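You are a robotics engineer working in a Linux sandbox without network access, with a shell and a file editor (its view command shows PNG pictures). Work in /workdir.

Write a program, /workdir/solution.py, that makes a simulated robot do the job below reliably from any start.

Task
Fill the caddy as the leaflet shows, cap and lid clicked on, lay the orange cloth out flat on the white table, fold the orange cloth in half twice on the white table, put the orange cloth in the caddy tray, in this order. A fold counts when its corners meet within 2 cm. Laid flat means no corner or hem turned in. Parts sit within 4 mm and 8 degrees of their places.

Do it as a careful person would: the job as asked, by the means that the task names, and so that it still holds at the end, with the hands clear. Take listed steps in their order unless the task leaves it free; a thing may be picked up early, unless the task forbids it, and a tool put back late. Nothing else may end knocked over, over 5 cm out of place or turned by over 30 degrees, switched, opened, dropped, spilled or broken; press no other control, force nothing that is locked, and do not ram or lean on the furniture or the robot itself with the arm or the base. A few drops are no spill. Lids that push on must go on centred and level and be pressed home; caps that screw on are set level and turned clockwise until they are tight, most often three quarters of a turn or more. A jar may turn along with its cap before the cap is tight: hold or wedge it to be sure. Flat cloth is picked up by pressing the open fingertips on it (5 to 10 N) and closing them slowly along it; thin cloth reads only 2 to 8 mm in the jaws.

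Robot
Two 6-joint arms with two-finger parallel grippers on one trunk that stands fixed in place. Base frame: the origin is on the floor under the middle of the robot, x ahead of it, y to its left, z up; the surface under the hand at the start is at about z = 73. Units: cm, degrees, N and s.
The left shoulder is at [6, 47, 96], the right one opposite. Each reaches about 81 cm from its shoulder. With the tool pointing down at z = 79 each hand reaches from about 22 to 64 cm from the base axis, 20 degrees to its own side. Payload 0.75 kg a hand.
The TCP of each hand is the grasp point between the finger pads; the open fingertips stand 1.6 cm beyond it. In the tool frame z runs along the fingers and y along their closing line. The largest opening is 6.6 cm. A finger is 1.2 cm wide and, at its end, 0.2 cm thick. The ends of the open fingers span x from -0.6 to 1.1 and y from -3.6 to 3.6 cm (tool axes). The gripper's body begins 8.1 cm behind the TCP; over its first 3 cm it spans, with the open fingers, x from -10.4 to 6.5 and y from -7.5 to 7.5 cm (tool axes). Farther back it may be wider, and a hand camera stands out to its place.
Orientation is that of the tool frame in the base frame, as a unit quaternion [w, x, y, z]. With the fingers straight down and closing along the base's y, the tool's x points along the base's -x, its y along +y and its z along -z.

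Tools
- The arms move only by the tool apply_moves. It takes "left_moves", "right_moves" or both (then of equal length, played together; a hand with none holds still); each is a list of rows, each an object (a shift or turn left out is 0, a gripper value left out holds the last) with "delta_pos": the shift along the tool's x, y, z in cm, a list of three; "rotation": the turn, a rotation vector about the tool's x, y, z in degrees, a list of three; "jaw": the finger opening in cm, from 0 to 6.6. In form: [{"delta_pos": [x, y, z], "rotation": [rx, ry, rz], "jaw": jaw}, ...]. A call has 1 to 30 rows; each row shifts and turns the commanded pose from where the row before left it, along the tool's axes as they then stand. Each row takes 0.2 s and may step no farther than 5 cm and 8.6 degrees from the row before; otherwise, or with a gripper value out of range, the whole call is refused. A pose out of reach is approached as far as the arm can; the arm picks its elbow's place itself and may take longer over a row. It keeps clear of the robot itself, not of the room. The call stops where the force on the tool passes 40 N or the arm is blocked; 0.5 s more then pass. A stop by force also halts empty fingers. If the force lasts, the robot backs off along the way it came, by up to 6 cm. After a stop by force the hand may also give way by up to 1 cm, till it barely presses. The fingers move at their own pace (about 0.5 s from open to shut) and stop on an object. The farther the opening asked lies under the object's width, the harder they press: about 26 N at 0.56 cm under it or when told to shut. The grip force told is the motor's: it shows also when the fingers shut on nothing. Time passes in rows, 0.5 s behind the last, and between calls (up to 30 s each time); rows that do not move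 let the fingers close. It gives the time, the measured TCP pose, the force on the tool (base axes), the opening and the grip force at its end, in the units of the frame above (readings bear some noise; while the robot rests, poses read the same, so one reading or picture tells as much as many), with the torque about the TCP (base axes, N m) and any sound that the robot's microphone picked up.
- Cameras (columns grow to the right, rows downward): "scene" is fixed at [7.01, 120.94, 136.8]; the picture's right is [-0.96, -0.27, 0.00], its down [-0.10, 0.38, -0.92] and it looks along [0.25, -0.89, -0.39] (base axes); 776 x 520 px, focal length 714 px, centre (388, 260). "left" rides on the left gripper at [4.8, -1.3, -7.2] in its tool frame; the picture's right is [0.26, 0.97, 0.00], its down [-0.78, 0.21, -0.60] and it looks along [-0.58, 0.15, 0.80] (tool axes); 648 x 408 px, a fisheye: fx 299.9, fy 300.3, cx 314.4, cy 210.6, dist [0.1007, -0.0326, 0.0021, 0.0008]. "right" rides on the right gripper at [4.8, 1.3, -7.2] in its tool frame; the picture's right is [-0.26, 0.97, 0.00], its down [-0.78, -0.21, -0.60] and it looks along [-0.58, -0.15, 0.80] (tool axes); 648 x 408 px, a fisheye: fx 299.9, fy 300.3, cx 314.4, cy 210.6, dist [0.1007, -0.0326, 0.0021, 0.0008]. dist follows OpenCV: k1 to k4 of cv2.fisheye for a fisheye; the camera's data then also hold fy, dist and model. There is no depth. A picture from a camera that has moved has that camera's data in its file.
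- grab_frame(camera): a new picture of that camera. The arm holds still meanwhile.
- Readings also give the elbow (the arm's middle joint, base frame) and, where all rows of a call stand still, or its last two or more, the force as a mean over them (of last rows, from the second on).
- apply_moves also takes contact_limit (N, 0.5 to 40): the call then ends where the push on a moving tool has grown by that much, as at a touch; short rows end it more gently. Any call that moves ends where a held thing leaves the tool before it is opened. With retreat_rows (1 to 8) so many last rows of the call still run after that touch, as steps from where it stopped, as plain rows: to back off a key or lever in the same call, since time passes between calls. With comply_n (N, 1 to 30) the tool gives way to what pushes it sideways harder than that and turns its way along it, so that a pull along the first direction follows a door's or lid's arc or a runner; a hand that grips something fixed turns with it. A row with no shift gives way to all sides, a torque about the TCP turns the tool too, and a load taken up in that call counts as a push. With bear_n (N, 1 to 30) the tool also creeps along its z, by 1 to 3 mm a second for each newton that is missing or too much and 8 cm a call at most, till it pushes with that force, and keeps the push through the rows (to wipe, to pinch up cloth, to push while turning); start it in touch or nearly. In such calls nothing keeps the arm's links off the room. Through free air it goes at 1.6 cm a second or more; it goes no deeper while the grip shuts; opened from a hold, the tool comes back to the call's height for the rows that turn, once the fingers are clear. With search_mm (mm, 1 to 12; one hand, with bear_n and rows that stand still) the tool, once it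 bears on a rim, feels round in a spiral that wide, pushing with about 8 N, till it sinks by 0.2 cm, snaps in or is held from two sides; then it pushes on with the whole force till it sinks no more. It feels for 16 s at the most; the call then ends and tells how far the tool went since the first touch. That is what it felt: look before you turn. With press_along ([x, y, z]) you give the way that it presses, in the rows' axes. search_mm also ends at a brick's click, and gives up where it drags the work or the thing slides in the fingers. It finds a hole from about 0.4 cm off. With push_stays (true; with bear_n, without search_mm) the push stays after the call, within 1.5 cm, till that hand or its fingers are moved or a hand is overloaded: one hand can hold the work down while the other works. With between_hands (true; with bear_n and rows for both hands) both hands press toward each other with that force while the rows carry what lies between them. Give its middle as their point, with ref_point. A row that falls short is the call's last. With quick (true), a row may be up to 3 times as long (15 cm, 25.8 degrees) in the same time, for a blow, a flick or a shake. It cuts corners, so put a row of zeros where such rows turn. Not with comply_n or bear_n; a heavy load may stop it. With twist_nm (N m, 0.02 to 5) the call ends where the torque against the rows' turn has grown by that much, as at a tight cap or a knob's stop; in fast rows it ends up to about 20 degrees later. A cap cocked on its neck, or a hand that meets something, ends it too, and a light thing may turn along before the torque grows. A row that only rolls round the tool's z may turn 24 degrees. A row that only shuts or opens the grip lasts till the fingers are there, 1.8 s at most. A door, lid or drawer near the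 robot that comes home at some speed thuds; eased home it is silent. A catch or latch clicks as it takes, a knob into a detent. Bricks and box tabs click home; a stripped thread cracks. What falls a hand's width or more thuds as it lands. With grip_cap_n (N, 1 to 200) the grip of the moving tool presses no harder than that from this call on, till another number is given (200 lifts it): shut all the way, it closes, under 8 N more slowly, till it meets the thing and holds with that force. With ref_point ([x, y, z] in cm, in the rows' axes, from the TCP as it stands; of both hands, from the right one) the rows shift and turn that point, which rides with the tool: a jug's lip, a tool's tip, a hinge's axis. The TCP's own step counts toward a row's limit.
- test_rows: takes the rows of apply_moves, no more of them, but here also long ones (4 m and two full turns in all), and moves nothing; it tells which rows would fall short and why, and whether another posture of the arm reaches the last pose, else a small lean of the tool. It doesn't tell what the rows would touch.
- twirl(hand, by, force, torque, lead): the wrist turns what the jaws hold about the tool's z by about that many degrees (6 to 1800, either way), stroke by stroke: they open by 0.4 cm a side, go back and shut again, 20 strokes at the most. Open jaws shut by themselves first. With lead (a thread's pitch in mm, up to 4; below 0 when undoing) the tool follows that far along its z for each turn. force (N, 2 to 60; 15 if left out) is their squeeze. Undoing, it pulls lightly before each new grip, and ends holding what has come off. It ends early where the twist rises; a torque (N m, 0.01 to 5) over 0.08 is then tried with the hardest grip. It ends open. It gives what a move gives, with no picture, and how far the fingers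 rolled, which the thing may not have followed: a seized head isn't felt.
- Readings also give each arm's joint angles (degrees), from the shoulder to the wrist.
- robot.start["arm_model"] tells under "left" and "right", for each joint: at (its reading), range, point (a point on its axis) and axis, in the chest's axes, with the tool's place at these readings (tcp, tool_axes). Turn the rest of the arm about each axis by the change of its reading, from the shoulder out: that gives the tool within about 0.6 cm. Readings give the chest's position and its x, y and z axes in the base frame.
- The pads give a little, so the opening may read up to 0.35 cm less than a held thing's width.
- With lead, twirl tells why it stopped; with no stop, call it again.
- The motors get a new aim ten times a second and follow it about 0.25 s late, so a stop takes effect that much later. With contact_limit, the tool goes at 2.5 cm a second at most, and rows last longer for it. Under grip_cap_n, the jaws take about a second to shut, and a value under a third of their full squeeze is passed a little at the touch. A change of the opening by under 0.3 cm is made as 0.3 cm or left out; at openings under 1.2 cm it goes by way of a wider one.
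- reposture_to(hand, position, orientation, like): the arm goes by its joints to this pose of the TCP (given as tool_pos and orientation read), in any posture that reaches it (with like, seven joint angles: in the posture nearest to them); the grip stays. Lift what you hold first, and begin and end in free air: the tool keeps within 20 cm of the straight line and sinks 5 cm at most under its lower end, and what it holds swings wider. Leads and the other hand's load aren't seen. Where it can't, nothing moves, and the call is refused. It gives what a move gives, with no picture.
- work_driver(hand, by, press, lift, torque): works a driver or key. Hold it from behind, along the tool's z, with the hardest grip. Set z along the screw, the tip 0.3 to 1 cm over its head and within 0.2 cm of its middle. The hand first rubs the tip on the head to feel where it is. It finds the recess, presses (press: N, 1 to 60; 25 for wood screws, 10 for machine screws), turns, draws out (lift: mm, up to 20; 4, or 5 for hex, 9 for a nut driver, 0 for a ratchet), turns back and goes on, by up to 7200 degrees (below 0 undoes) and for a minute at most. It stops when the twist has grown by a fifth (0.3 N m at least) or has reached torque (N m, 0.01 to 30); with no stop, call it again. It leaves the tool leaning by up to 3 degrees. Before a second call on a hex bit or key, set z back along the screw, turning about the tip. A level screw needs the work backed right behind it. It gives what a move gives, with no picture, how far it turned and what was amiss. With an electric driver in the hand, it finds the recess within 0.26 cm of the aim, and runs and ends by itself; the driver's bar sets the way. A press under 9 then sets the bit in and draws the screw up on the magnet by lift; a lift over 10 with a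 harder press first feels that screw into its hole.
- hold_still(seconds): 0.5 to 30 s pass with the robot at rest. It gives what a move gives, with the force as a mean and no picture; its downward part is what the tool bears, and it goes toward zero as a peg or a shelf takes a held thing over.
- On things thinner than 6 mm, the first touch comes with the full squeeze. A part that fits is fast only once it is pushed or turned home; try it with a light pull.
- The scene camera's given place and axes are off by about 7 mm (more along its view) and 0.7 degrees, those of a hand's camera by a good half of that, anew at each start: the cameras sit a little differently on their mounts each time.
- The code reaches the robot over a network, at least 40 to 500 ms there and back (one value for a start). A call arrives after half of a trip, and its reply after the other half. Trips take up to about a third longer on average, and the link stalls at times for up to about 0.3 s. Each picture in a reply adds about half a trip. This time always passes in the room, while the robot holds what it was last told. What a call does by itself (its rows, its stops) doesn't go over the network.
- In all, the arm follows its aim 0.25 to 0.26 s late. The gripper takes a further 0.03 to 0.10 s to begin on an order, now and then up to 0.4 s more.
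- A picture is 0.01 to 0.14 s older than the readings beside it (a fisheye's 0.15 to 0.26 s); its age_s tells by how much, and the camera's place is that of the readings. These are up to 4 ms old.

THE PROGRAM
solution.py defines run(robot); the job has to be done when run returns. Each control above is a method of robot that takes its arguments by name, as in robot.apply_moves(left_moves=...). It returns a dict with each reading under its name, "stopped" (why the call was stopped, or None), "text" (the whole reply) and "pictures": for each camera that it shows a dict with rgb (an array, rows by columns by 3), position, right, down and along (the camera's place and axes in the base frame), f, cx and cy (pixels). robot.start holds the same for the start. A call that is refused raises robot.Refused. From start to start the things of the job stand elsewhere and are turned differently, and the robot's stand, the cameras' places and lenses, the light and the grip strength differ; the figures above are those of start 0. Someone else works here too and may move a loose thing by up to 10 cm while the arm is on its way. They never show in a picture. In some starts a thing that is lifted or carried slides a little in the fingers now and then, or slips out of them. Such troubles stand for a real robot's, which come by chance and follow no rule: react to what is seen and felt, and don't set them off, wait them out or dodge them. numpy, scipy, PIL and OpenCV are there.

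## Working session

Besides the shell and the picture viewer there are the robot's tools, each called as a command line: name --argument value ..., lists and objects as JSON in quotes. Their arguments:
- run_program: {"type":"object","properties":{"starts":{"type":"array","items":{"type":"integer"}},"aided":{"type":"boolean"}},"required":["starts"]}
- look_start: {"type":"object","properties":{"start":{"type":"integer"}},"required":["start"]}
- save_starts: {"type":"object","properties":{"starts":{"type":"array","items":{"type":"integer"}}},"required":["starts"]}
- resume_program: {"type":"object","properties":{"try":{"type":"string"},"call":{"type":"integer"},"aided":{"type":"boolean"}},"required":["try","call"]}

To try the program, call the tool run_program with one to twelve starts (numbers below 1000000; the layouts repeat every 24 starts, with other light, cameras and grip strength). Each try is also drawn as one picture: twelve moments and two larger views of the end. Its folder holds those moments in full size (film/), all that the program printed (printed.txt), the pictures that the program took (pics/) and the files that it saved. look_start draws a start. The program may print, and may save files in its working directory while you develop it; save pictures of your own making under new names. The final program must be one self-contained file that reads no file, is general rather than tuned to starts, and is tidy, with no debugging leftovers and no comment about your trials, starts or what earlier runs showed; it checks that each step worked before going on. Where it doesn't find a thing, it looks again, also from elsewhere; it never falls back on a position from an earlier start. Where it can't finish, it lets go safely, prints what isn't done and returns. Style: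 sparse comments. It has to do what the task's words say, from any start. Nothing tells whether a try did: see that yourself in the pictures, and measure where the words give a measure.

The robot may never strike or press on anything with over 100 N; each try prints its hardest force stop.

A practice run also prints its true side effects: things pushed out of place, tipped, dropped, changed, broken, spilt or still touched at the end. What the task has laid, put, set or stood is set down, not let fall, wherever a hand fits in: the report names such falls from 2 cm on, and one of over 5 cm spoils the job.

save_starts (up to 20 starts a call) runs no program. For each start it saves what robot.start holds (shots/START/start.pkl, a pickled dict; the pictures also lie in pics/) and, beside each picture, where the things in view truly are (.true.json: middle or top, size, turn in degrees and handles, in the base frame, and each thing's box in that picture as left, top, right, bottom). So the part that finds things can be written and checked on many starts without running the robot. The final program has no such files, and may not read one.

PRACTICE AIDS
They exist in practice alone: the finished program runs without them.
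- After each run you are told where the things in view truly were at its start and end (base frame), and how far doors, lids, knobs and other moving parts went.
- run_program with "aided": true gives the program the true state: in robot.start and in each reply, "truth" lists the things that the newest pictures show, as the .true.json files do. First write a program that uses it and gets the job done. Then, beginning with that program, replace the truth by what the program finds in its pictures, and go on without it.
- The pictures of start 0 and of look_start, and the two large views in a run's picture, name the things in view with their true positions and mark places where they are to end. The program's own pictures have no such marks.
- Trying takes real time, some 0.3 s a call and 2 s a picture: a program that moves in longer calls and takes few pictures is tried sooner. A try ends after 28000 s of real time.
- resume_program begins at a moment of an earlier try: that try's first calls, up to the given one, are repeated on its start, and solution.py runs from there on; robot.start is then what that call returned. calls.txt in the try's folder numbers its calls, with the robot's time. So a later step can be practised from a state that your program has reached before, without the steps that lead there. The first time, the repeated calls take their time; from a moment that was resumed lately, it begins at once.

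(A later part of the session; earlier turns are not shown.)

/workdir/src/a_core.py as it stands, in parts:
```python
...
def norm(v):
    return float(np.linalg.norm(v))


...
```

```bash
cd /workdir; sed -n 296,360p src/i_fill.py; for s in 204 218 221; do echo == $s; awk '/Trouble: /{print; exit} {print}' runs/063_start$s/notes.txt | grep -v "File \|^   *[\^~]\|Traceback" | cut -c1-150 | tail -24; done
```

```text
        base, axis, share = part.fit(self.right.look(), seat, UP, [0.4, 0.4, 0.3, 1.5, 1.5, 0.1], bands=part.shown(hidden))
        note(self.cell.robot.n, '    SEATED %.2f' % share, base - seat, np.degrees(axis[:2]))
        return share > 0.5 and norm(base - seat) < 1.2

    def press_home(self, part, q):
        """Presses on top of a lid or cap with both fingertips. Tells whether it clicked."""
        arm = self.right
        top = tip_pose(self.cell.caddy.place_of(part, part.seat + part.height), q[3], q[4:])
        arm.go(raised(top, 2.5), jaw=1.2 * part.radius, rest=1)
        arm.settle(raised(top, 1.1), 0.2)
        arm.creep(raised(top, -0.5), 0.4, False)
        if not self.cell.clicked:
            arm.press(28, rest=5)
        note(self.cell.robot.n, '    pressed home', self.cell.clicked, arm.tip - tip_of(top))
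        arm.unload()
        arm.creep(raised(arm.now, 3), 1.5, False)
        return self.cell.clicked

    def relay(self, part):
        """The left hand brings a part within the right hand's reach."""
        balls, arm = self.cell.obstacles(part), self.left
        spots = [vec(x, y, TABLE) for x in range(30, 42, 2) for y in range(-10, 2, 2)]
        spot = max(spots, key=lambda p: min(7, (np.linalg.norm(balls[:, :2] - p[:2], axis=1) - balls[:, 3]).min())
                   - 0.05 * norm(p - vec(32, -5, TABLE)))
        q = self.plan_grasp(arm, part, spot)
        note('  relay', part.name, spot, q)
        if q is None:
            raise Trouble('the %s is out of reach' % part.name)
        hold = self.pick(arm, part, q)
        if not hold:
            return
        yaw = self.best_yaw(arm, lambda yaw: hold.pose(spot, yaw), part.opening, balls)
        self.travel(arm, hold.pose(spot + 3 * UP, yaw), part)
        if hold.kept():
            hold.measure(arm.look())
            arm.settle(hold.pose(spot + 0.7 * UP, yaw), 1, 1)
            arm.creep(hold.pose(spot - 0.4 * UP, yaw), 0.4, False)
            note('  relayed', hold.world())
            self.let_go(arm, part)
        part.base = at(hold.world()[0], TABLE)

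    def put(self, part):
        for _ in range(7):
            q = self.plan_grasp(self.right, part, self.cell.caddy.place_of(part, part.seat))
            if q is None:
                self.relay(part)
                continue
            hold = self.pick(self.right, part, q)
            if hold and self.insert(hold):
                part.base, part.placed = self.cell.caddy.place_of(part, part.seat), True
                return
            if hold:
                note(self.cell.robot.n, '  LOST', part.name, self.right.tip)
                part.base = at(self.right.tip, TABLE)
                self.search(part)
        raise Trouble('the %s could not be taken' % part.name)

    def fill(self):
        for part in self.cell.parts:
            self.seek(part, self.cell.views)
        for part in self.cell.parts:
            if part.base is None:
                self.search(part)
        for part in self.cell.parts:
            self.put(part)
== 204
caddy [ 50.85 -25.21] 0.33 0.96 [ 0.   0.3  0.1  1.9  0.5 -1.2  0.3  0.1  0.3 -0.7 -2.9 -0.8] 0.15
13   pick right tin [ 34. -35.  77. -37.   6.  -5.] seen [-0.22  0.14 -0.02]
     close 0.84 [0.06 0.03 0.12] miss [-0.08 -0.   -0.37]
     gap 4.25 [ 0.54 -0.    3.36] [-0.14 -0.   -0.99]
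  bring tin yaw 21.69 pitch 7.92
21 STOP stopped in row 9 (right hand): the held thing left the tool; the commanded pose is now the
21   LOST tin [ 57.49 -31.35  81.5 ]
   lying [ 49.04 -26.33  75.29] [ 49.15 -26.85  75.29] 17.93 0.12 0.0
   lying [46.42 11.81 75.29] [46.8  12.11 75.3 ] 163.01 0.24 0.0
   lying [ 49.22 -26.12  75.29] [ 47.74 -25.33  75.27] 103.52 0.18 0.19
   lying [ 49.68 -25.24  75.29] [ 48.28 -25.97  75.28] 57.01 0.18 0.19
   lying [45.01 14.31 75.29] [45.02 15.08 75.3 ] 118.43 0.38 0.28
   lying [44.69 16.18 75.29] [44.75 16.11 75.28] 52.82 0.53 0.28
   lying [ 50.32 -24.5   75.29] [ 51.6  -26.77  75.36] 60.08 0.2 0.3
    Filling(c).fill(); note(robot.n, 'FILLED', round(time.time() - robot.t0))
    self.put(part)
    self.search(part)
    raise Trouble('the %s was not found standing' % part.name)
<run_path>.Trouble: the tin was not found standing
== 218
     gap 4.64 [0.81 0.   2.23] [-0.15  0.   -0.99]
  bring lid yaw -37.2 pitch 8.68
     in hand 0.87 [ 0.12  0.01 -0.1 ] [-7.1 -0.2  1.5]
43     caddy 0.96 112 [ 49.93 -30.43  72.63] [ 0.02  0.08 -0.29] off [0.17 0.25 4.76] [ 5.4 -5.1]
     in hand 0.98 [0.03 0.   0.02] [ 1.1 -0.  -0.3]
46     caddy 0.81 105 [ 50.18 -30.26  72.81] [ 0.09 -0.31 -0.32] off [-0.1  -0.17  1.51] [-0.7  0.6]
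47      poised [-0.05 -0.04  1.17] [-0.2 -0. ] 4.61 [-4. -0.  0.] []
48      lowered [ 0.01 -0.02  0.54] [-0.4 -0. ] 4.61 [-3. -1.  7.] []
49      pushed [ 0.24 -0.29 -0.07] [-0.8  0.2] 4.64 [-4. -2. 11.] []
50 STOP stopped in row 2 (right hand): the force on the tool changed by as much as was asked; the 
     in hand 1.00 [ 0.22 -0.03 -0.18] [-13.    1.4   5.2]
51      checked [ 0.01 -0.18  0.11] [11.2 -7.1] 4.64 [-3. -0.  3.] []
58     pressed home False [ 1.39 -0.06  0.19]
59 STOP stopped in row 1 (right hand): the force on the tool changed by as much as was asked; the 
60   LOST lid [ 63.91 -36.08  80.79]
62   found lid [ 63.07 -36.34  73.  ]
64   pick right lid [ 63. -36.  75. -34.   7.  -5.] seen [-0.29 -0.42  0.01]
     close 0.30 [-0.15  0.15  0.39] miss [ 0.08  0.07 -0.56]
  relay lid [32. -4. 73.] None
    Filling(c).fill(); note(robot.n, 'FILLED', round(time.time() - robot.t0))
    self.put(part)
    self.relay(part)
    raise Trouble('the %s is out of reach' % part.name)
<run_path>.Trouble: the lid is out of reach
== 221
36   pick right lid [33.  6. 75. 63.  4.  7.] seen [0.09 0.13 0.36]
     close 1.00 [-0.01  0.08  0.26] miss [ 0.05  0.12 -0.44]
     gap 4.62 [ 0.14 -0.    1.83] [-0.13  0.   -0.99]
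  bring lid yaw 28.12 pitch 7.57
     in hand 0.88 [ 0.2  -0.06  0.1 ] [-0.3 -0.2  0. ]
45     caddy 0.92 135 [ 45.12 -20.33  73.23] [ 0.09 -0.    0.07] off [-0.   -0.64  3.79] [1.  0.8]
     in hand 0.76 [ 0.07  0.06 -0.06] [ 0.4 -0.1 -0.1]
48     caddy 0.79 85 [ 45.35 -20.21  73.18] [ 0.05 -0.11 -0.  ] off [-0.47 -0.03  1.45] [-0.   0.3]
50      poised [0.07 0.01 1.12] [-0.1 -0.1] 4.62 [-2. -1. -2.] []
51      lowered [0.14 0.08 0.51] [-0.8 -0.1] 4.62 [-0. -0.  9.] []
52      pushed [0.42 0.24 0.19] [-1.5 -0.3] 4.62 [-6. -2. 16.] []
53 STOP stopped in row 1 (right hand): the force on the tool changed by as much as was asked; the 
     in hand 0.87 [ 0.32  0.   -0.24] [-19.7   1.    6.4]
54      checked [0.09 0.06 0.44] [16.1 10.1] 4.62 [-2.  0.  5.] []
61     pressed home False [ 2.3   0.83 -0.06]
62 STOP stopped in row 2 (right hand): the force on the tool changed by as much as was asked; the 
63   LOST lid [ 59.78 -25.18  80.56]
65   found lid [ 58.93 -25.18  73.01]
  relay lid [30.  0. 73.] None
    Filling(c).fill(); note(robot.n, 'FILLED', round(time.time() - robot.t0))
    self.put(part)
    self.relay(part)
    raise Trouble('the %s is out of reach' % part.name)
<run_path>.Trouble: the lid is out of reach
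```

```bash
cd /workdir; cat > tmp/at.py <<'E'
import sys,re,glob,numpy as np
def corners(l):
    t=l.split('|')[-1]; v=[float(x) for x in re.findall(r'-?\d+\.?\d*',t)]
    return np.array(v).reshape(4,3) if len(v)==12 else None
def gaps(C):
    d=sorted(np.linalg.norm(C[i]-C[j]) for i in range(4) for j in range(i))
    return d
for f in sorted(glob.glob('runs/%s_start*/notes.txt'%sys.argv[1])):
    out=[];first=False
    for l in open(f):
        l=l.rstrip()
        if l.startswith('ATTEMPT'): out.append('\n   '+l.split()[2])
        elif ' released' in l:
            C=corners(l)
            if C is not None:
                d=gaps(C); out.append('REL(%.1f,%.1f)'%(d[0],d[1]) if d[-1]>10 else 'REL4(%.1f)'%d[-1])
        elif 'landed' in l and 'creased' in l:
            C=corners(l); c=float(l.split('creased')[1].split()[0])
            if C is not None:
                d=gaps(C); out.append('c%.1f[%s]'%(c,'%.1f,%.1f'%(d[0],d[1]) if d[-1]>10 else '%.1f'%d[-1]))
        elif 'wipe0' in l: out.append('w')
        elif 'FOLD1' in l or 'FOLD2' in l: out.append(' '.join(l.split()[1:3]))
        elif ' box ' in l: w=l.split(); out.append('box%s/%s/%s'%(w[2][:4],w[4][:4],w[6][1:4]))
        elif 'slide0' in l: out.append('slide')
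        elif 'stow up' in l: out.append('STOW')
        elif 'LEFT BEHIND' in l: out.append('LB')
        elif 'Fold r' in l: out.append('grip%s'%l.split()[-1])
        elif 'SURVEY' in l:
            m=re.findall(r'\[([^\]]*)\]',l)
            if len(m)>1:
                d=[float(x) for x in m[1].split()]
                if d[-1]<10: out.append('S(%.1f)'%d[-1])
                elif d[1]<6 and out and not out[-1].startswith('\n') and out[-1]!='.': out.append('S(%.1f,%.1f)'%(d[0],d[1]))
                else: out.append('.')
    print(f.split('/')[1][-3:],' '.join(out))
E
python tmp/at.py 063 | cut -c1-700
```

```text
204 
   draw . . . . . . . c1.9[23.0,23.7] w c0.0[23.0,23.6] c0.0[23.0,23.6] c0.0[23.0,23.6] c2.0[23.0,23.6] w c1.9[22.8,23.8] w c0.8[22.7,23.7] . . c0.0[24.0,24.6] c0.0[24.0,24.6] c0.0[24.0,24.6] c1.1[24.0,24.6] w c1.1[24.8,24.8] . REL(2.9,4.4) c1.3[2.9,4.4] w c1.5[1.8,4.4] w c1.1[1.7,4.3] c4.7[1.7,4.3] c5.2[1.7,4.3] w c4.5[1.7,3.9] c4.7[1.7,3.9] FOLD1 False 
   comb . . . . . . . . c1.3[24.0,24.3] w c1.1[23.9,24.0] c0.0[23.9,24.0] c0.0[23.9,24.0] c0.6[23.9,24.0] w c0.0[23.9,25.4] . . c0.0[22.9,23.7] c0.0[22.9,23.7] c0.0[22.9,23.7] c0.7[22.9,23.7] w c0.0[23.2,23.8] . . c0.0[24.9,25.5] c0.0[24.9,25.5] c0.0[24.9,25.5] c0.8[24.9,25.5] c0.9[24.9,25.5] . REL(2.3,5.1) c4.3[2.4,5.1] w w c0.7[2.4,4.6] c2.0[2.4,4.6] c1.8[2.4,4.6] c2.0[2.4,4.6] FOLD1 True S(2.4,4.6) box28.4/11.1/.96
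214 
   draw . . . . c0.0[25.2,26.6] c0.0[25.2,26.6] c0.0[25.2,26.6] c0.0[25.2,26.6] . REL(0.5,0.8) c0.0[0.5,0.8] c2.8[0.5,0.8] w w c0.0[0.5,0.6] FOLD1 True S(0.5,0.6) box28.3/13.8/.97 slide S(0.5,0.6) box28.2/13.7/.97 c0.0[0.5,0.6] REL4(1.5) FOLD2 True S(1.5) box16.1/14.5/.87 c2.4[1.5] w w c0.0[2.0] c0.0[2.0] S(2.0) box15.8/15.1/.87 
   comb S(2.0) S(2.0,4.9) . . . c0.5[25.0,26.1] c0.0[25.0,26.1] c0.0[25.0,26.1] c0.0[25.0,26.1] . REL(1.5,2.0) c2.7[1.5,2.0] w w c1.6[0.8,1.5] w c1.6[0.8,1.5] c4.1[0.8,1.5] w w c0.5[0.7,0.8] FOLD1 True S(0.7,0.8) box28.7/13.8/.98 slide S(0.6,0.8) box28.5/13.8/.98 c0.5[0.6,0.8] REL4(1.3) FOLD2 True S(1.3) box14.7/14.2/.96 c2.2[1.3] w c0.0[0.8] c0.0[0.8] S(0.8) box14.7/14.2/.97 slide S(0.8) box14.5/14.2/.97 grip0.28 STOW S(4.1) box17.6/17.1/.83 
   draw S(4.1) . . . . .
215 
   comb . . . . . . . c0.0[25.5,26.1] c0.0[25.5,26.1] c0.0[25.5,26.1] c0.0[25.5,26.1] . REL(0.5,1.4) c2.8[0.5,1.4] w w c0.0[0.6,2.2] c6.4[0.6,2.2] w w w c0.0[0.8,2.1] FOLD1 True S(0.8,2.1) box28.2/13.6/.93 slide S(0.7,2.1) box28.0/13.7/.93 c0.0[0.7,2.1] REL4(2.3) FOLD2 True S(2.3) box15.2/14.2/.89 c0.7[2.3] c3.8[2.3] w w c2.6[2.0] S(2.0) box14.2/14.1/.94 slide S(2.1) box14.3/13.8/.94 grip0.3 STOW c4.9[2.1] box14.1/14.1/.97 
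   draw S(2.1) S(8.0) S(4.5,4.9) . . . . . c0.0[25.0,25.7] c0.0[25.0,25.7] c0.0[25.0,25.7] c0.0[25.0,25.7] . REL(0.4,1.1) c0.8[0.4,1.1] w c0.0[0.5,0.7] c4.3[0.5,0.7] w w c0.0[0.6,1.5] FOLD1 True S(0.6,1.5) box28.7/13.7/.95 slide S(0.6,1.5) box28.5/13.6/.95 c4.1[0.6,1.5] w w c0.0[0.6,1.5] REL4(2.7) FOLD2 True S(2.7) box14.6/14.1/.93 c2.5[2.7] w w c1.7[2.2] w c1.6[2.1] c2.9[2.1] w w c1.6[2.2] S(2.2) box14.1/14.1/.97 slide S(2.1) box14.0/14.0/.98 grip0.18 STOW c3.1[2.9] box15.0/14.1/.96
216 
   draw . . . . . . . c0.0[26.4,26.9] c0.0[26.4,26.9] c0.0[26.4,26.9] c0.0[26.4,26.9] . REL(1.2,1.6) c1.3[1.2,1.6] w c1.0[1.1,1.6] c4.7[1.1,1.6] w w w c0.0[1.4,1.7] FOLD1 True S(1.4,1.7) box28.7/13.6/.96 slide S(1.4,1.7) box28.6/13.7/.96 c4.6[1.4,1.7] w w c2.9[1.4,1.7] REL4(4.1) FOLD2 True S(4.1) box15.5/13.7/.91 c3.4[4.1] w w c1.0[1.6] c0.5[1.6] S(1.6) box15.2/13.8/.92 slide S(1.6) box14.8/13.8/.96 grip0.82 STOW c3.3[2.3] box14.3/14.1/.94 
   comb S(2.3) S(3.9,5.2) . . . . . .
217 
   comb . . . . . . . c0.0[25.4,26.1] c0.0[25.4,26.1] c0.0[25.4,26.1] c0.0[25.4,26.1] . REL(1.6,2.5) c0.0[1.6,2.5] c1.1[1.6,2.5] w c0.7[1.3,2.6] FOLD1 True S(1.3,2.6) box27.4/13.5/.94 slide S(1.3,2.7) box27.2/13.6/.94 c0.7[1.3,2.7] REL4(3.6) FOLD2 True S(3.6) box14.7/13.1/.91 c6.3[3.6] w w w c4.1[2.7] w w c5.7[2.8] 
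   draw S(2.8) S(2.6,4.0) S(2.7,4.6) . . . . . . . . .
218 
   draw . . . . c0.0[26.3,27.1] c0.0[26.3,27.1] c0.0[26.3,27.1] c0.0[26.3,27.1] . REL(3.0,4.3) c4.1[3.0,4.3] w w c3.5[3.0,3.7] w w c0.6[2.4,3.1] c2.9[2.4,3.1] w c0.0[2.2,2.6] FOLD1 True S(2.2,2.6) box28.3/14.4/.93 
   comb . . . . . . . . . . c0.9[26.1,26.2] w c0.0[26.3,26.3] c0.0[26.3,26.3] c0.0[26.3,26.3] c0.0[26.3,26.3] . REL(5.4,5.4) c0.0[5.4,5.4] c1.8[5.4,5.4] c1.7[5.4,5.4] c1.7[5.4,5.4] FOLD1 True S(5.4,5.4) box28.6/12.4/.96 
   draw . . . . . . c0.0[24.8,26.1] c0.0[24.8,26.1] c0.0[24.8,26.1] c0.0[24.8,26.1] . REL(0.9,0.9) c5.2[0.9,0.9] w w w c1.8[0.6,0.9] w c1.8[0.6,0.9] c4.9[0.6,0.9] w w c0.0[0.6,0.9] FOLD1 True S(0.6,0.9) box28.1/13.4/.93 slide S(0.7,0.9) box28.0/13.5/.93 c0.0[0.7,0.9] REL4(2.0) FOLD2 True S(2.0) box15.1/14.0/.93 c3.2[2.0] w w c2.7[2.4] w w c1.2[2.5] c2.9[2.5] w w c2.1[2.4] S(2.4) box15.0/14.7/.95 slide S(2.4) box14.8/13.8/.93 slide S(2.5) box14.7/13.9/.92 slide S(2.5) box15.0/13.9/.91 grip0.26 STOW c1.1[5.0] box14.7/14.4/.89
219 
   comb . . . . . c0.0[25.9,26.0] c0.0[25.9,26.0] c0.0[25.9,26.0] c0.0[25.9,26.0] . REL(3.4,5.3) c5.5[3.4,5.3] w w w c0.8[2.6,8.1] c3.3[2.6,8.1] w w c3.6[2.7,8.4] w w c3.7[2.7,8.3] w w c3.7[2.7,8.7] FOLD1 False 
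   draw . . . . . . . . . . c0.0[17.3,23.7] c1.0[17.3,23.7] w c0.0[17.3,24.6] c0.0[17.3,24.6] c0.9[17.3,24.6] w c0.0[17.3,24.6] . . c0.0[25.2,26.0] c1.5[25.2,26.0] w c1.5[25.2,26.0] w c0.0[25.2,25.8] c2.3[25.2,25.8] w c0.0[25.5,25.8] c0.0[25.5,25.8] .
220 
   draw . . . . . . . . . . . . . c0.0[25.7,26.1] c0.0[25.7,26.1] c0.0[25.7,26.1] c0.0[25.7,26.1] . REL(1.3,4.9) c0.0[1.3,4.9] c4.1[1.3,4.9] w w c4.5[3.7,4.9] w w c3.9[3.5,4.8] w w c4.8[3.7,4.8] FOLD1 False 
   comb . . . . . c0.7[18.1,23.8] w c0.0[18.1,23.0] c4.7[18.1,23.0] w w c1.6[18.0,23.0] w c4.2[18.0,23.0] c0.0[18.0,23.0] c3.9[18.0,23.0] w w c2.6[19.8,23.3] w c2.3[20.3,23.5] .
221 
   comb . . . . . . . . . . . . . . . . . . . . .
222 
   draw . . . c0.0[25.5,25.8] c0.0[25.5,25.8] c0.0[25.5,25.8] c0.0[25.5,25.8] . REL(4.9,7.4) c3.0[4.9,7.4] w w c1.6[5.0,7.4] w c2.8[5.0,7.4] w w c4.0[5.0,7.6] FOLD1 False 
   comb . . . . c0.0[26.2,27.0] c0.0[26.2,27.0] c0.0[26.2,27.0] c0.8[26.2,27.0] w c0.5[26.3,26.8] . REL(0.7,1.0) c0.6[0.7,1.0] c0.7[0.7,1.0] w c0.6[0.5,0.7] FOLD1 True S(0.5,0.7) box28.0/13.5/.98 slide S(0.6,0.7) box27.9/13.5/.98 c0.0[0.6,0.7] REL4(2.7) FOLD2 True S(2.7) box13.9/13.9/.97 c1.7[2.7] w c1.3[1.6] c0.7[1.6] S(1.6) box13.9/13.9/.98 slide S(1.6) box14.0/13.9/.98 grip0.2 STOW c2.5[3.0] box14.8/13.7/.97 
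   draw S(3.0) . . . . c0.0[25.7,26.1] c0.0[25.7,26.1] c0.0[25.7,26.1] c0.0[25.7,26.1] . REL(2.8,3.2) c3.6[1.8,3.2] w w c1.1[1.8,2.6] c5.1[1.8,2.6] w w w c0.0[1.6,2.5] FOLD1 True S(1.6,2.5) box28.6/13.8/.96 slide S(1.5,2.5) box28.6/13.7/.96 c0.8[1.5,2.5] REL4(2.5) FOLD2 True S(2.5) box14.4/14.1/.94 c2.2[2.5] w c1.9[2.6] w c2.0[2.6] c1.2[2.6] S(2.6) box14.5/14.0/.94 slide S(2.6) box14.7/14.1/.92 grip0.36 STOW c1.8[2.9] box14.6/14.1/.94
224 
   draw . . . . . c0.0[24.9,26.9] c0.0[24.9,26.9] c0.0[24.9,26.9] c0.0[24.9,26.9] . REL(0.9,2.2) c2.0[0.9,2.1] w c0.0[0.4,0.8] c1.1[0.4,0.8] w c0.8[0.4,0.8] FOLD1 True S(0.4,0.8) box28.6/13.6/.95 slide S(0.4,0.8) box28.9/13.7/.94 c0.9[0.4,0.8] REL4(3.6) FOLD2 True S(3.6) box16.8/14.0/.89 
   comb S(3.6) S(7.5) . . c0.0[25.5,26.6] c0.0[25.5,26.6] c0.0[25.5,26.6] c1.6[25.5,26.6] w c1.0[25.3,25.7] . REL(2.0,4.7) c2.9[2.0,5.4] w w c2.0[1.9,5.2] w c2.3[1.8,5.4] w c1.0[2.1,5.3] c2.4[2.1,5.3] w w c2.8[2.1,5.8] w w c2.7[2.1,6.1] w w c3.4[1.5,2.2] FOLD1 False 
   draw . . . . c0.0[24.3,25.7] c0.0[24.3,25.7] c0.0[24.3,25.7] c0.0[24.3,25.7] . REL(0.2,1.8) c2.5[0.2,1.8] w w c0.0[0.2,1.9] c0.0[0.2,1.9] FOLD1 True S(0.2,1.9) box28.6/13.7/.93 slide S(0.4,1.9) box28.8/13.8/.93 c0.9[0.4,1.9] REL4(2.4) FOLD2 True S(2.4) box15.2/14.0/.93 c4.0[2.4] w w c1.6[2.6] w c0.0[2.6] c0.0[2.6] S(2.6) box14.7/14.1/.97 slide S(2.6) box14.4/14.1/.96 grip0.17 STOW c4.0[3.8] box15.1/14.6/.91
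225 
   comb . . . . . . . . . . . . . . . . . . . . c1.8[25.1,25.7] w c1.6[24.9,25.3] w c1.4[24.5,25.7] c1.4[24.5,25.7] w c1.1[24.5,25.7] c0.0[24.5,25.7] c0.0[24.5,25.7] . REL(0.7,1.0) c2.5[0.7,1.0] w w c1.6[1.0,1.9] w c0.9[1.0,2.3] c0.5[1.0,2.3] FOLD1 True S(1.0,2.3) box27.3/13.8/.95 slide S(1.0,2.3) box27.4/13.9/.94 c0.5[1.0,2.3] REL(2.4,2.5) FOLD2 True S(2.4,2.5) box20.7/16.1/.71
```

```bash
cd /workdir; grep -h "pressed home" runs/06[23]_*/notes.txt | cut -c1-70 | head; for f in runs/06[23]_start*/notes.txt; do grep -n -B3 -A9 "stow up" $f | grep "Fold r\|Hem r\|STOP\|landed\|chew" | sed "s#^#${f:5:12} #" | cut -c1-175; done | head -60; sed -n '/^class Hem/,/^class Cloth\|^class Spreading/p' src/g_cloth.py | head -150
```

```text
137     pressed home True [1.31 0.75 0.33]
59     pressed home True [ 0.16 -0.    0.12]
124     pressed home True [0.7  0.45 0.27]
120     pressed home True [0.88 0.49 0.21]
122     pressed home True [0.9  0.62 0.18]
58     pressed home False [ 1.39 -0.06  0.19]
120     pressed home True [0.64 0.75 0.22]
61     pressed home False [ 2.3   0.83 -0.06]
062_start198 235-593   Hem r 0 corner [25.2 -3.9] off [0.9 3.1 0.7] yaw -10 skew 0 pitch 0 op 3.95 depth 3.15 inset 7.15 level 0.16 margin 0.85 GAP 0.26
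062_start198 242-603    landed in tray [-6.53 -7.06] [9.07 7.93] 0.79 | [ 39.5 -19.6  73.7] [ 41.4 -17.   74.3] [ 41.6 -16.9  74.3] [ 44.1 -18.1  74. ]
062_start200 148-334 STOP stopped in row 3 (right hand): the force on the tool passed its limit at 40 N (the reading
062_start200 149-335   Hem r 0 corner [27.4 -5.7] off [1.  1.9 0.4] yaw 4 skew 0 pitch 0 op 4.2 depth 2.4 inset 7.08 level 0.0 margin 1.65 GAP 0.29
062_start200 156-345    landed in tray [-9.38 -8.56] [6.03 7.14] 0.76 | [ 38.4 -23.2  73.8] [ 37.8 -23.6  73.7] [ 36.4 -26.9  74.2] [ 38.6 -23.6  74.2]
062_start201 208-527   Hem r 0 corner [26.6 -5.6] off [0.4 2.9 0.8] yaw 0 skew 0 pitch 0 op 4.25 depth 3.11 inset 6.67 level 0.24 margin 0.65 GAP 0.96
062_start201 215-537    landed in tray [-5.69 -8.44] [9.81 8.12] 0.77 | [ 41.8 -27.2  73.7] [ 42.  -28.9  74.5] [ 42.  -27.1  74.3] [ 41.9 -27.4  74.2]
062_start205 219-526 STOP stopped in row 2 (right hand): the force on the tool passed its limit at 40 N (the reading
062_start205 220-527   Hem r 0 corner [27.  -5.3] off [0.9 2.5 0.6] yaw 1 skew 0 pitch 0 op 4.3 depth 2.93 inset 6.79 level 0.17 margin 1.0 GAP 0.85
062_start205 227-537    landed in tray [-7.13 -8.94] [7.91 7.39] 0.76 | [ 40.3 -19.8  74.8] [ 41.1 -20.9  74.6] [ 40.8 -17.1  73.7] [ 40.9 -17.5  74.7]
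062_start208 199-470   Hem r 0 corner [26.9 -5.2] off [1.4 3.1 0.4] yaw 0 skew 0 pitch 0 op 4.3 depth 3.21 inset 7.01 level 0.03 margin 0.75 GAP 0.99
062_start208 206-480    landed in tray [-6.94 -7.  ] [8.24 8.18] 0.75 | [ 40.8 -32.   74.5] [ 40.7 -31.7  74.6] [ 40.8 -32.7  75.3] [ 41.9 -31.6  74.9]
063_start214 231-549   Fold r 0 corner [25.9 -4.8] off [0.7 3.2 0.4] yaw -7 skew 0 pitch 0 op 4.4 depth 2.83 inset 6.84 level 0.06 margin 1.15 GAP 0.28
063_start214 238-559    landed in tray [ -6.87 -10.59] [11.62  7.52] 0.71 | [ 40.5 -24.4  74.3] [ 43.9 -22.5  74.2] [ 44.1 -22.5  74.2] [ 43.9 -22.8  74.1]
063_start215 168-391   Fold r 0 corner [26.9 -4.6] off [0.2 2.5 0.5] yaw 0 skew 0 pitch 0 op 4.1 depth 2.36 inset 7.05 level 0.16 margin 1.6 GAP 0.3
063_start215 175-401    landed in tray [-7.56 -9.08] [7.42 5.66] 0.74 | [ 39.7 -19.   74. ] [ 41.6 -18.9  73.8] [ 40.6 -20.   75.3] [ 40.2 -18.8  74.5]
063_start215 176-403    landed r [ 39.7 -18.7] False creased 4.89 | [ 39.7 -19.   74. ] [ 41.6 -18.9  73.8] [ 40.6 -20.   75.3] [ 40.2 -18.8  74.5]
063_start215 284-719   Fold r 0 corner [28.1 -6.3] off [1.3 2.3 0.5] yaw 14 skew 0 pitch 0 op 4.0 depth 2.51 inset 7.88 level 0.17 margin 1.55 GAP 0.18
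063_start215 291-729    landed in tray [-6.49 -6.81] [9.32 8.76] 0.78 | [ 41.9 -16.   74.6] [ 41.6 -16.   74.8] [ 42.  -16.   75.3] [ 42.3 -18.7  74.2]
063_start215 292-731    landed r [ 41.7 -15.5] False creased 3.12 | [ 41.9 -16.   74.6] [ 41.6 -16.   74.8] [ 42.  -16.   75.3] [ 42.3 -18.7  74.2]
063_start216 165-401   Fold r 0 corner [26.4 -5.8] off [0.9 3.3 0.9] yaw -2 skew 0 pitch 0 op 4.2 depth 3.16 inset 7.34 level 0.4 margin 0.6 GAP 0.82
063_start216 172-411    landed in tray [-5.64 -9.04] [8.89 6.61] 0.77 | [ 41.7 -18.2  74.2] [ 42.7 -19.   74.2] [ 40.9 -19.6  75.3] [ 42.2 -18.1  74.2]
063_start216 173-413    landed r [ 42.3 -17.6] False creased 3.32 | [ 41.7 -18.2  74.2] [ 42.7 -19.   74.2] [ 40.9 -19.6  75.3] [ 42.2 -18.1  74.2]
063_start218 307-829   Fold r 0 corner [33.3 -6.6] off [ 1.1  2.5 -0.2] yaw -11 skew -20 pitch 8 op 3.7 depth 2.53 inset 6.88 level -0.23 margin 1.25 GAP 0.26
063_start218 314-839    landed in tray [ -9.55 -10.42] [6.64 5.57] 0.77 | [ 42.6 -27.6  74.4] [ 41.4 -27.9  75.1] [ 40.7 -30.7  75.6] [ 42.8 -26.3  74.7]
063_start218 315-841    landed r [ 39.9 -27.3] False creased 1.14 | [ 42.6 -27.6  74.4] [ 41.4 -27.9  75.1] [ 40.7 -30.7  75.6] [ 42.8 -26.3  74.7]
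063_start222 182-420   Fold r 0 corner [26.4 -4.8] off [1.4 2.5 0.4] yaw -5 skew 0 pitch 0 op 4.2 depth 2.75 inset 7.44 level 0.1 margin 1.25 GAP 0.2
063_start222 189-430    landed in tray [-6.6  -6.88] [8.58 8.71] 0.8 | [ 41.  -16.   73.9] [ 40.9 -18.8  75. ] [ 41.7 -16.2  74.2] [ 41.2 -16.2  74. ]
063_start222 190-432    landed r [ 41.4 -16.3] False creased 2.54 | [ 41.  -16.   73.9] [ 40.9 -18.8  75. ] [ 41.7 -16.2  74.2] [ 41.2 -16.2  74. ]
063_start222 270-655   Fold r 0 corner [28.6 -6.2] off [0.2 3.7 0.4] yaw 11 skew 0 pitch 0 op 4.25 depth 3.02 inset 7.34 level 0.1 margin 0.95 GAP 0.36
063_start222 277-665    landed in tray [-6.87 -8.37] [8.59 7.39] 0.77 | [ 42.2 -17.2  73.9] [ 41.  -18.4  74.5] [ 41.6 -17.8  75.4] [ 41.  -19.8  74.5]
063_start222 278-667    landed r [ 41.6 -17.5] False creased 1.82 | [ 42.2 -17.2  73.9] [ 41.  -18.4  74.5] [ 41.6 -17.8  75.4] [ 41.  -19.8  74.5]
063_start224 282-744   Fold r 0 corner [26.5 -5.1] off [0.2 3.  0.9] yaw -3 skew 0 pitch 0 op 4.4 depth 2.85 inset 6.49 level 0.35 margin 1.05 GAP 0.17
063_start224 289-754    landed in tray [-7.81 -7.13] [7.8  8.32] 0.77 | [ 38.8 -24.6  74.4] [ 40.1 -22.1  75.4] [ 39.8 -21.8  74.6] [ 41.2 -21.7  74.6]
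063_start224 290-756    landed r [ 39.5 -21.3] False creased 4.03 | [ 38.8 -24.6  74.4] [ 40.1 -22.1  75.4] [ 39.8 -21.8  74.6] [ 41.2 -21.7  74.6]
class Hem(Grip):
    """One finger pins the cloth while the other, on the table, pushes its edge up between them."""
    SKEWS, FORCE, PARTING, DEFLECTION, THICK, MARGIN = range(-40, 41, 10), 14, 1.7, 2, 0.11, 1.0

    def __init__(self, *args, inset=1.7, depth=2.3, **more):
        super().__init__(*args, **more)
        self.wanted, self.inset, self.depth, self.level, self.pin = (inset, depth), inset, depth, 0.0, None

    def closing(self):
        return heading(self.inward)

    def hanging_yaw(self, yaw, skew):
        return yaw - skew + self.spin

    def roll(self, gap, attempt):
        """The lean that keeps the outer finger on the table while the inner one stands on the cloth."""
        return min(7.0, math.degrees(self.THICK * self.layers / max(gap, 1.6))) + (0, -1.5, 2)[attempt]

    def pull(self, opening):
        """How far the hand moves inward as it shuts. More than keeps the inner finger still takes the lower layers too."""
        return opening * {1: 0.5, 2: 0.6, 4: 0.72}[self.layers]

    def to_edge(self, pin, line):
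        steps = np.arange(0, 6, 0.05)
        inside = np.max([self.sheet.depth(pin - steps[:, None] * line + t * across(line)) for t in (-0.6, 0, 0.6)], 0)
        return steps[np.argmax(np.r_[inside[:-1] < 0, True])]

    def place(self, line, attempt):
        inset, depth = self.wanted
        pins = self.corner + depth * self.inward + np.arange(inset, inset + 5, 0.2)[:, None] * self.along
        k = int(np.argmax(self.sheet.depth(pins) > 1.0))
        opening = self.to_edge(pins[k], line) + self.MARGIN
        return pins[k] - opening / 2 * line, opening, 2 + 0.2 * k if 2.4 < opening < 6.3 else math.inf

    def pinned(self):
        """Notes which point of the cloth the inner finger stands on. Gives the shift that the hand needs, if any."""
        arm, line, opening = self.arm, self.line(), self.stance.opening
        self.level = 0.6 * (arm.tip[2] - TABLE - 0.1 * self.layers)
        self.follow(Sheet(*self.sheet.groups, [arm.look()], level=arm.tip[2]), 1.5)
        self.pin = arm.tip[:2] + opening / 2 * line
        self.depth, self.inset = (self.pin - self.corner) @ self.inward, (self.pin - self.corner) @ self.along
        margin, aside = opening - self.to_edge(self.pin, line), max(self.wanted[0] - self.inset, 0)
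        self.margin_note = margin
        if abs(margin - self.MARGIN) > 0.75 or aside > 0.7:
            return capped((margin - self.MARGIN) * line + aside * self.along, 1.5)

    def bearing(self, share, twist):
        """The turn and the pitch on the way over. The twist brings the target into the camera's view."""
        turned = twist * np.sign(across(self.along) @ self.inward) - self.stance.skew
        return share * turned, self.stance.pitch + share * (6 * (self.layers == 1) - self.stance.pitch)

    def combing(self, sign, more=0.0):
        """Rows that let a hem go and comb it down with the rear finger, inward or, with a negative sign, outward."""
        q, stroke = self.arm.now, (self.depth + 1.5 + more) * (sign * self.inward - 0.2 * self.along)
        shares, gaps = (0, 0.05, 0.15, 0.3, 0.45, 0.6, 0.75, 0.9, 1, 1, 1), (1, 1.5, 2.2, 3) + (3.6,) * 7
        heights = TABLE + self.level + 0.2 * self.layers + vec(*[1.2] * 9, 2.5, 5)
        return self.arm.tracing([tip_pose(at(tip_of(q)[:2] + share * stroke, z), q[3], q[4:])
                                 for share, z in zip(shares, heights)], gaps)

    def drawing_off(self, more):
        """Rows that lift the upper one of the leaning fingers and draw the lower one out from under the hem."""
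        q, length = self.arm.now, self.depth + 0.5 + more
        upward = axes(q)[:, 1] * np.sign(axes(q)[2, 1])
        way = [(0, 0, gap) for gap in (1.2, 2.4, 3.6, 3.6)] + [(ahead, 0, 3.6) for ahead in np.linspace(0.6, length, 6)]
        way += [(length + 0.5, up, 3.6) for up in (2, 5)]
        return self.arm.tracing([q + np.r_[at(ahead * self.inward, up) + gap / 2 * upward, 0, 0, 0] for ahead, up, gap in way],
                                [gap for _, _, gap in way])

    def pose(self, p, z, lean, turned=0.0, pitch=None):
        """The hand over a point, leaned inward and turned from the way it took hold, and pitched as the reach asks."""
        yaw, line = self.stance.q[3] + turned, toward(self.closing() + self.stance.skew + turned)
        wanted = self.stance.pitch if pitch is None else pitch
        poses = [tip_pose(at(p, TABLE + self.level + z), yaw, lean * line + pitch * toward(yaw))
                 for pitch in sorted(range(-40, 41, 2), key=lambda pitch: abs(pitch - wanted))]
        return next((q for q in poses if self.arm.spare(q) > 0.7), max(poses, key=self.arm.spare))


class Fold(Hem):
    """A hold on the middle of the last fold. It leans further, so that no layer passes under the outer finger."""
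    FORCE = 11

    def __init__(self, arm, sheet):
        corner, loose, other, _ = box_of(sheet)
        super().__init__(arm, sheet, corner, unit(other - corner), unit(loose - corner), 0, 4, inset=norm(other - corner) / 2, depth=3.0)
        self.length, self.facing, self.spare = norm(loose - corner), heading(self.along), 2.0

    def roll(self, gap, attempt):
        return super().roll(gap, 0) + 2.5 - 1.2 * attempt


class Wipe(Grip):
    """One finger pins the cloth some way inward of a point while the other, opening just above it, strokes over that point."""
    SKEWS, FORCE, DEFLECTION = range(-30, 31, 15), 8, 0

    def __init__(self, arm, point, inward):
        super().__init__(arm, None, point, None, inward)

    def closing(self):
        return heading(self.inward)

    def place(self, line, attempt):
        return self.corner + 1.2 * line, 6.2, 0

    def stances(self, balls, front, attempt):
        self.facing = self.arm.aim[3]
        return super().stances(balls, front - 4, attempt)

    def roll(self, gap, attempt):
        return -4.0

    def pull(self, opening):
        return opening / 2 - 0.3

    def opening(self):
        actual = (self.arm.now[4:] - self.stance.pitch * toward(self.stance.q[3])) @ self.line()
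        gaps = np.r_[np.linspace(0.6, self.stance.opening, 9), self.stance.opening]
        poses = [self.rolled(self.arm.aim, self.roll(gap, 0) - actual, -self.pull(gap)) for gap in gaps]
        return [dict(row, jaw=float(gap)) for row, gap in zip(self.arm.rows(poses), gaps)]


class Handling:
    def __init__(self, cell):
        self.cell, self.left, self.right = cell, cell.left, cell.right
        self.middle, self.front = vec(46, cell.caddy.origin[1] + 26), None

    def survey(self):
        """The cloth's outline from high up, with both hands clear of it."""
        for attempt in range(4):
            target = at(np.clip(self.middle, (36, -14), (50, 14)), TABLE)
            self.cell.go({arm: [raised(arm.aim, max(0, 82 - arm.aim[2])), arm.viewing(target, 48, -85 * arm.sign, (0, -7 * arm.sign))]
                          for arm in self.cell.arms}, step=4.8, jaw=6.6, rest=1)
            self.views = [[self.right.look()]]
            sheet = Sheet(*self.views)
            if not sheet.whole or self.front is None:
                self.views.insert(0, [self.left.look()])
                sheet = Sheet(*self.views)
            if self.front is None:
                self.front, _, self.right_end, self.left_end = self.cell.free_table(sum(self.views, self.cell.views))
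            if sheet.found and (sheet.whole or attempt):
                self.middle = sheet.middle
                return sheet
            self.middle = sheet.middle if sheet.found else vec(40, (-14, 14, 0, 0)[attempt])
        raise Trouble('the cloth was not found')

    def plan(self, grips, held=(), attempt=0):
        """Chooses the grips' stances so that the hands also keep clear of each other. Tells whether there are any."""
        balls, options = np.vstack([self.cell.obstacles()] + [hand_balls(grip.arm.now) for grip in held]), []
        for grip in grips:
            options.append(grip.stances(balls, self.front, attempt))
            if not options[-1]:
```

```bash
cd /workdir; grep -n "note\|state(" src/[a-g]_*.py | cut -c1-190; cat mk.sh; head -30 src/a_core.py
```

```text
src/c_models.py:367:                note('   lying', middle, base + half * axis, heading(axis), overlap(base, axis), share)
src/d_arm.py:224:    def note_settle(self, *a):
src/d_arm.py:302:            arm.note_settle(tip_of(q) - arm.tip)
src/e_cell.py:70:        self.fit_note = share, x
src/e_cell.py:136:        self.room_note = step
src/g_cloth.py:142:        self.margin_note = margin
src/g_cloth.py:283:                self.note_step('repin', shift, grip.margin_note)
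src/g_cloth.py:300:            self.note_step('chew')
src/g_cloth.py:311:            self.note_step('wipe0', point.round(1), grip.stance.skew, grip.stance.pitch)
src/g_cloth.py:315:            self.note_step('no wipe')
src/g_cloth.py:326:        self.note_step('landed %s' % arm.side[0], corner.round(1), bool(seen), 'creased', sheet.creased(corner, inward))
src/g_cloth.py:350:                self.note_step('no plan' if attempt or moved > 1.8 else 'old plan', moved)
src/g_cloth.py:355:                self.note_grasp(grip, attempt)
src/g_cloth.py:375:    def note_grasp(self, *a):
src/g_cloth.py:378:    def note_step(self, *a):
src/g_cloth.py:462:        self.note_step('taut', span)
src/g_cloth.py:465:            self.note_step('hang')
src/g_cloth.py:469:            self.note_step('laid')
#!/bin/bash
# usage: mk.sh file...  -> solution.py
cd /workdir; cat "$@" > solution.py; python3 -m py_compile solution.py && rm -rf __pycache__ && wc -l solution.py
import collections
import itertools
import math
import time

import cv2
import numpy as np
from scipy import ndimage
from scipy.optimize import least_squares
from scipy.spatial.transform import Rotation

UP = np.array([0.0, 0.0, 1.0])
TABLE = 73.0
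TIME_ALLOWED = 24000  # seconds of real time
UPPER_ARM, FOREARM, HAND, LOWEST_RISE = 30.59, 30.0, 19.97, 8.7


class Trouble(Exception):
    """A step that cannot be finished."""


def vec(*a):
    return np.array(a, float)


def norm(v):
    return float(np.linalg.norm(v))


def unit(v):
```

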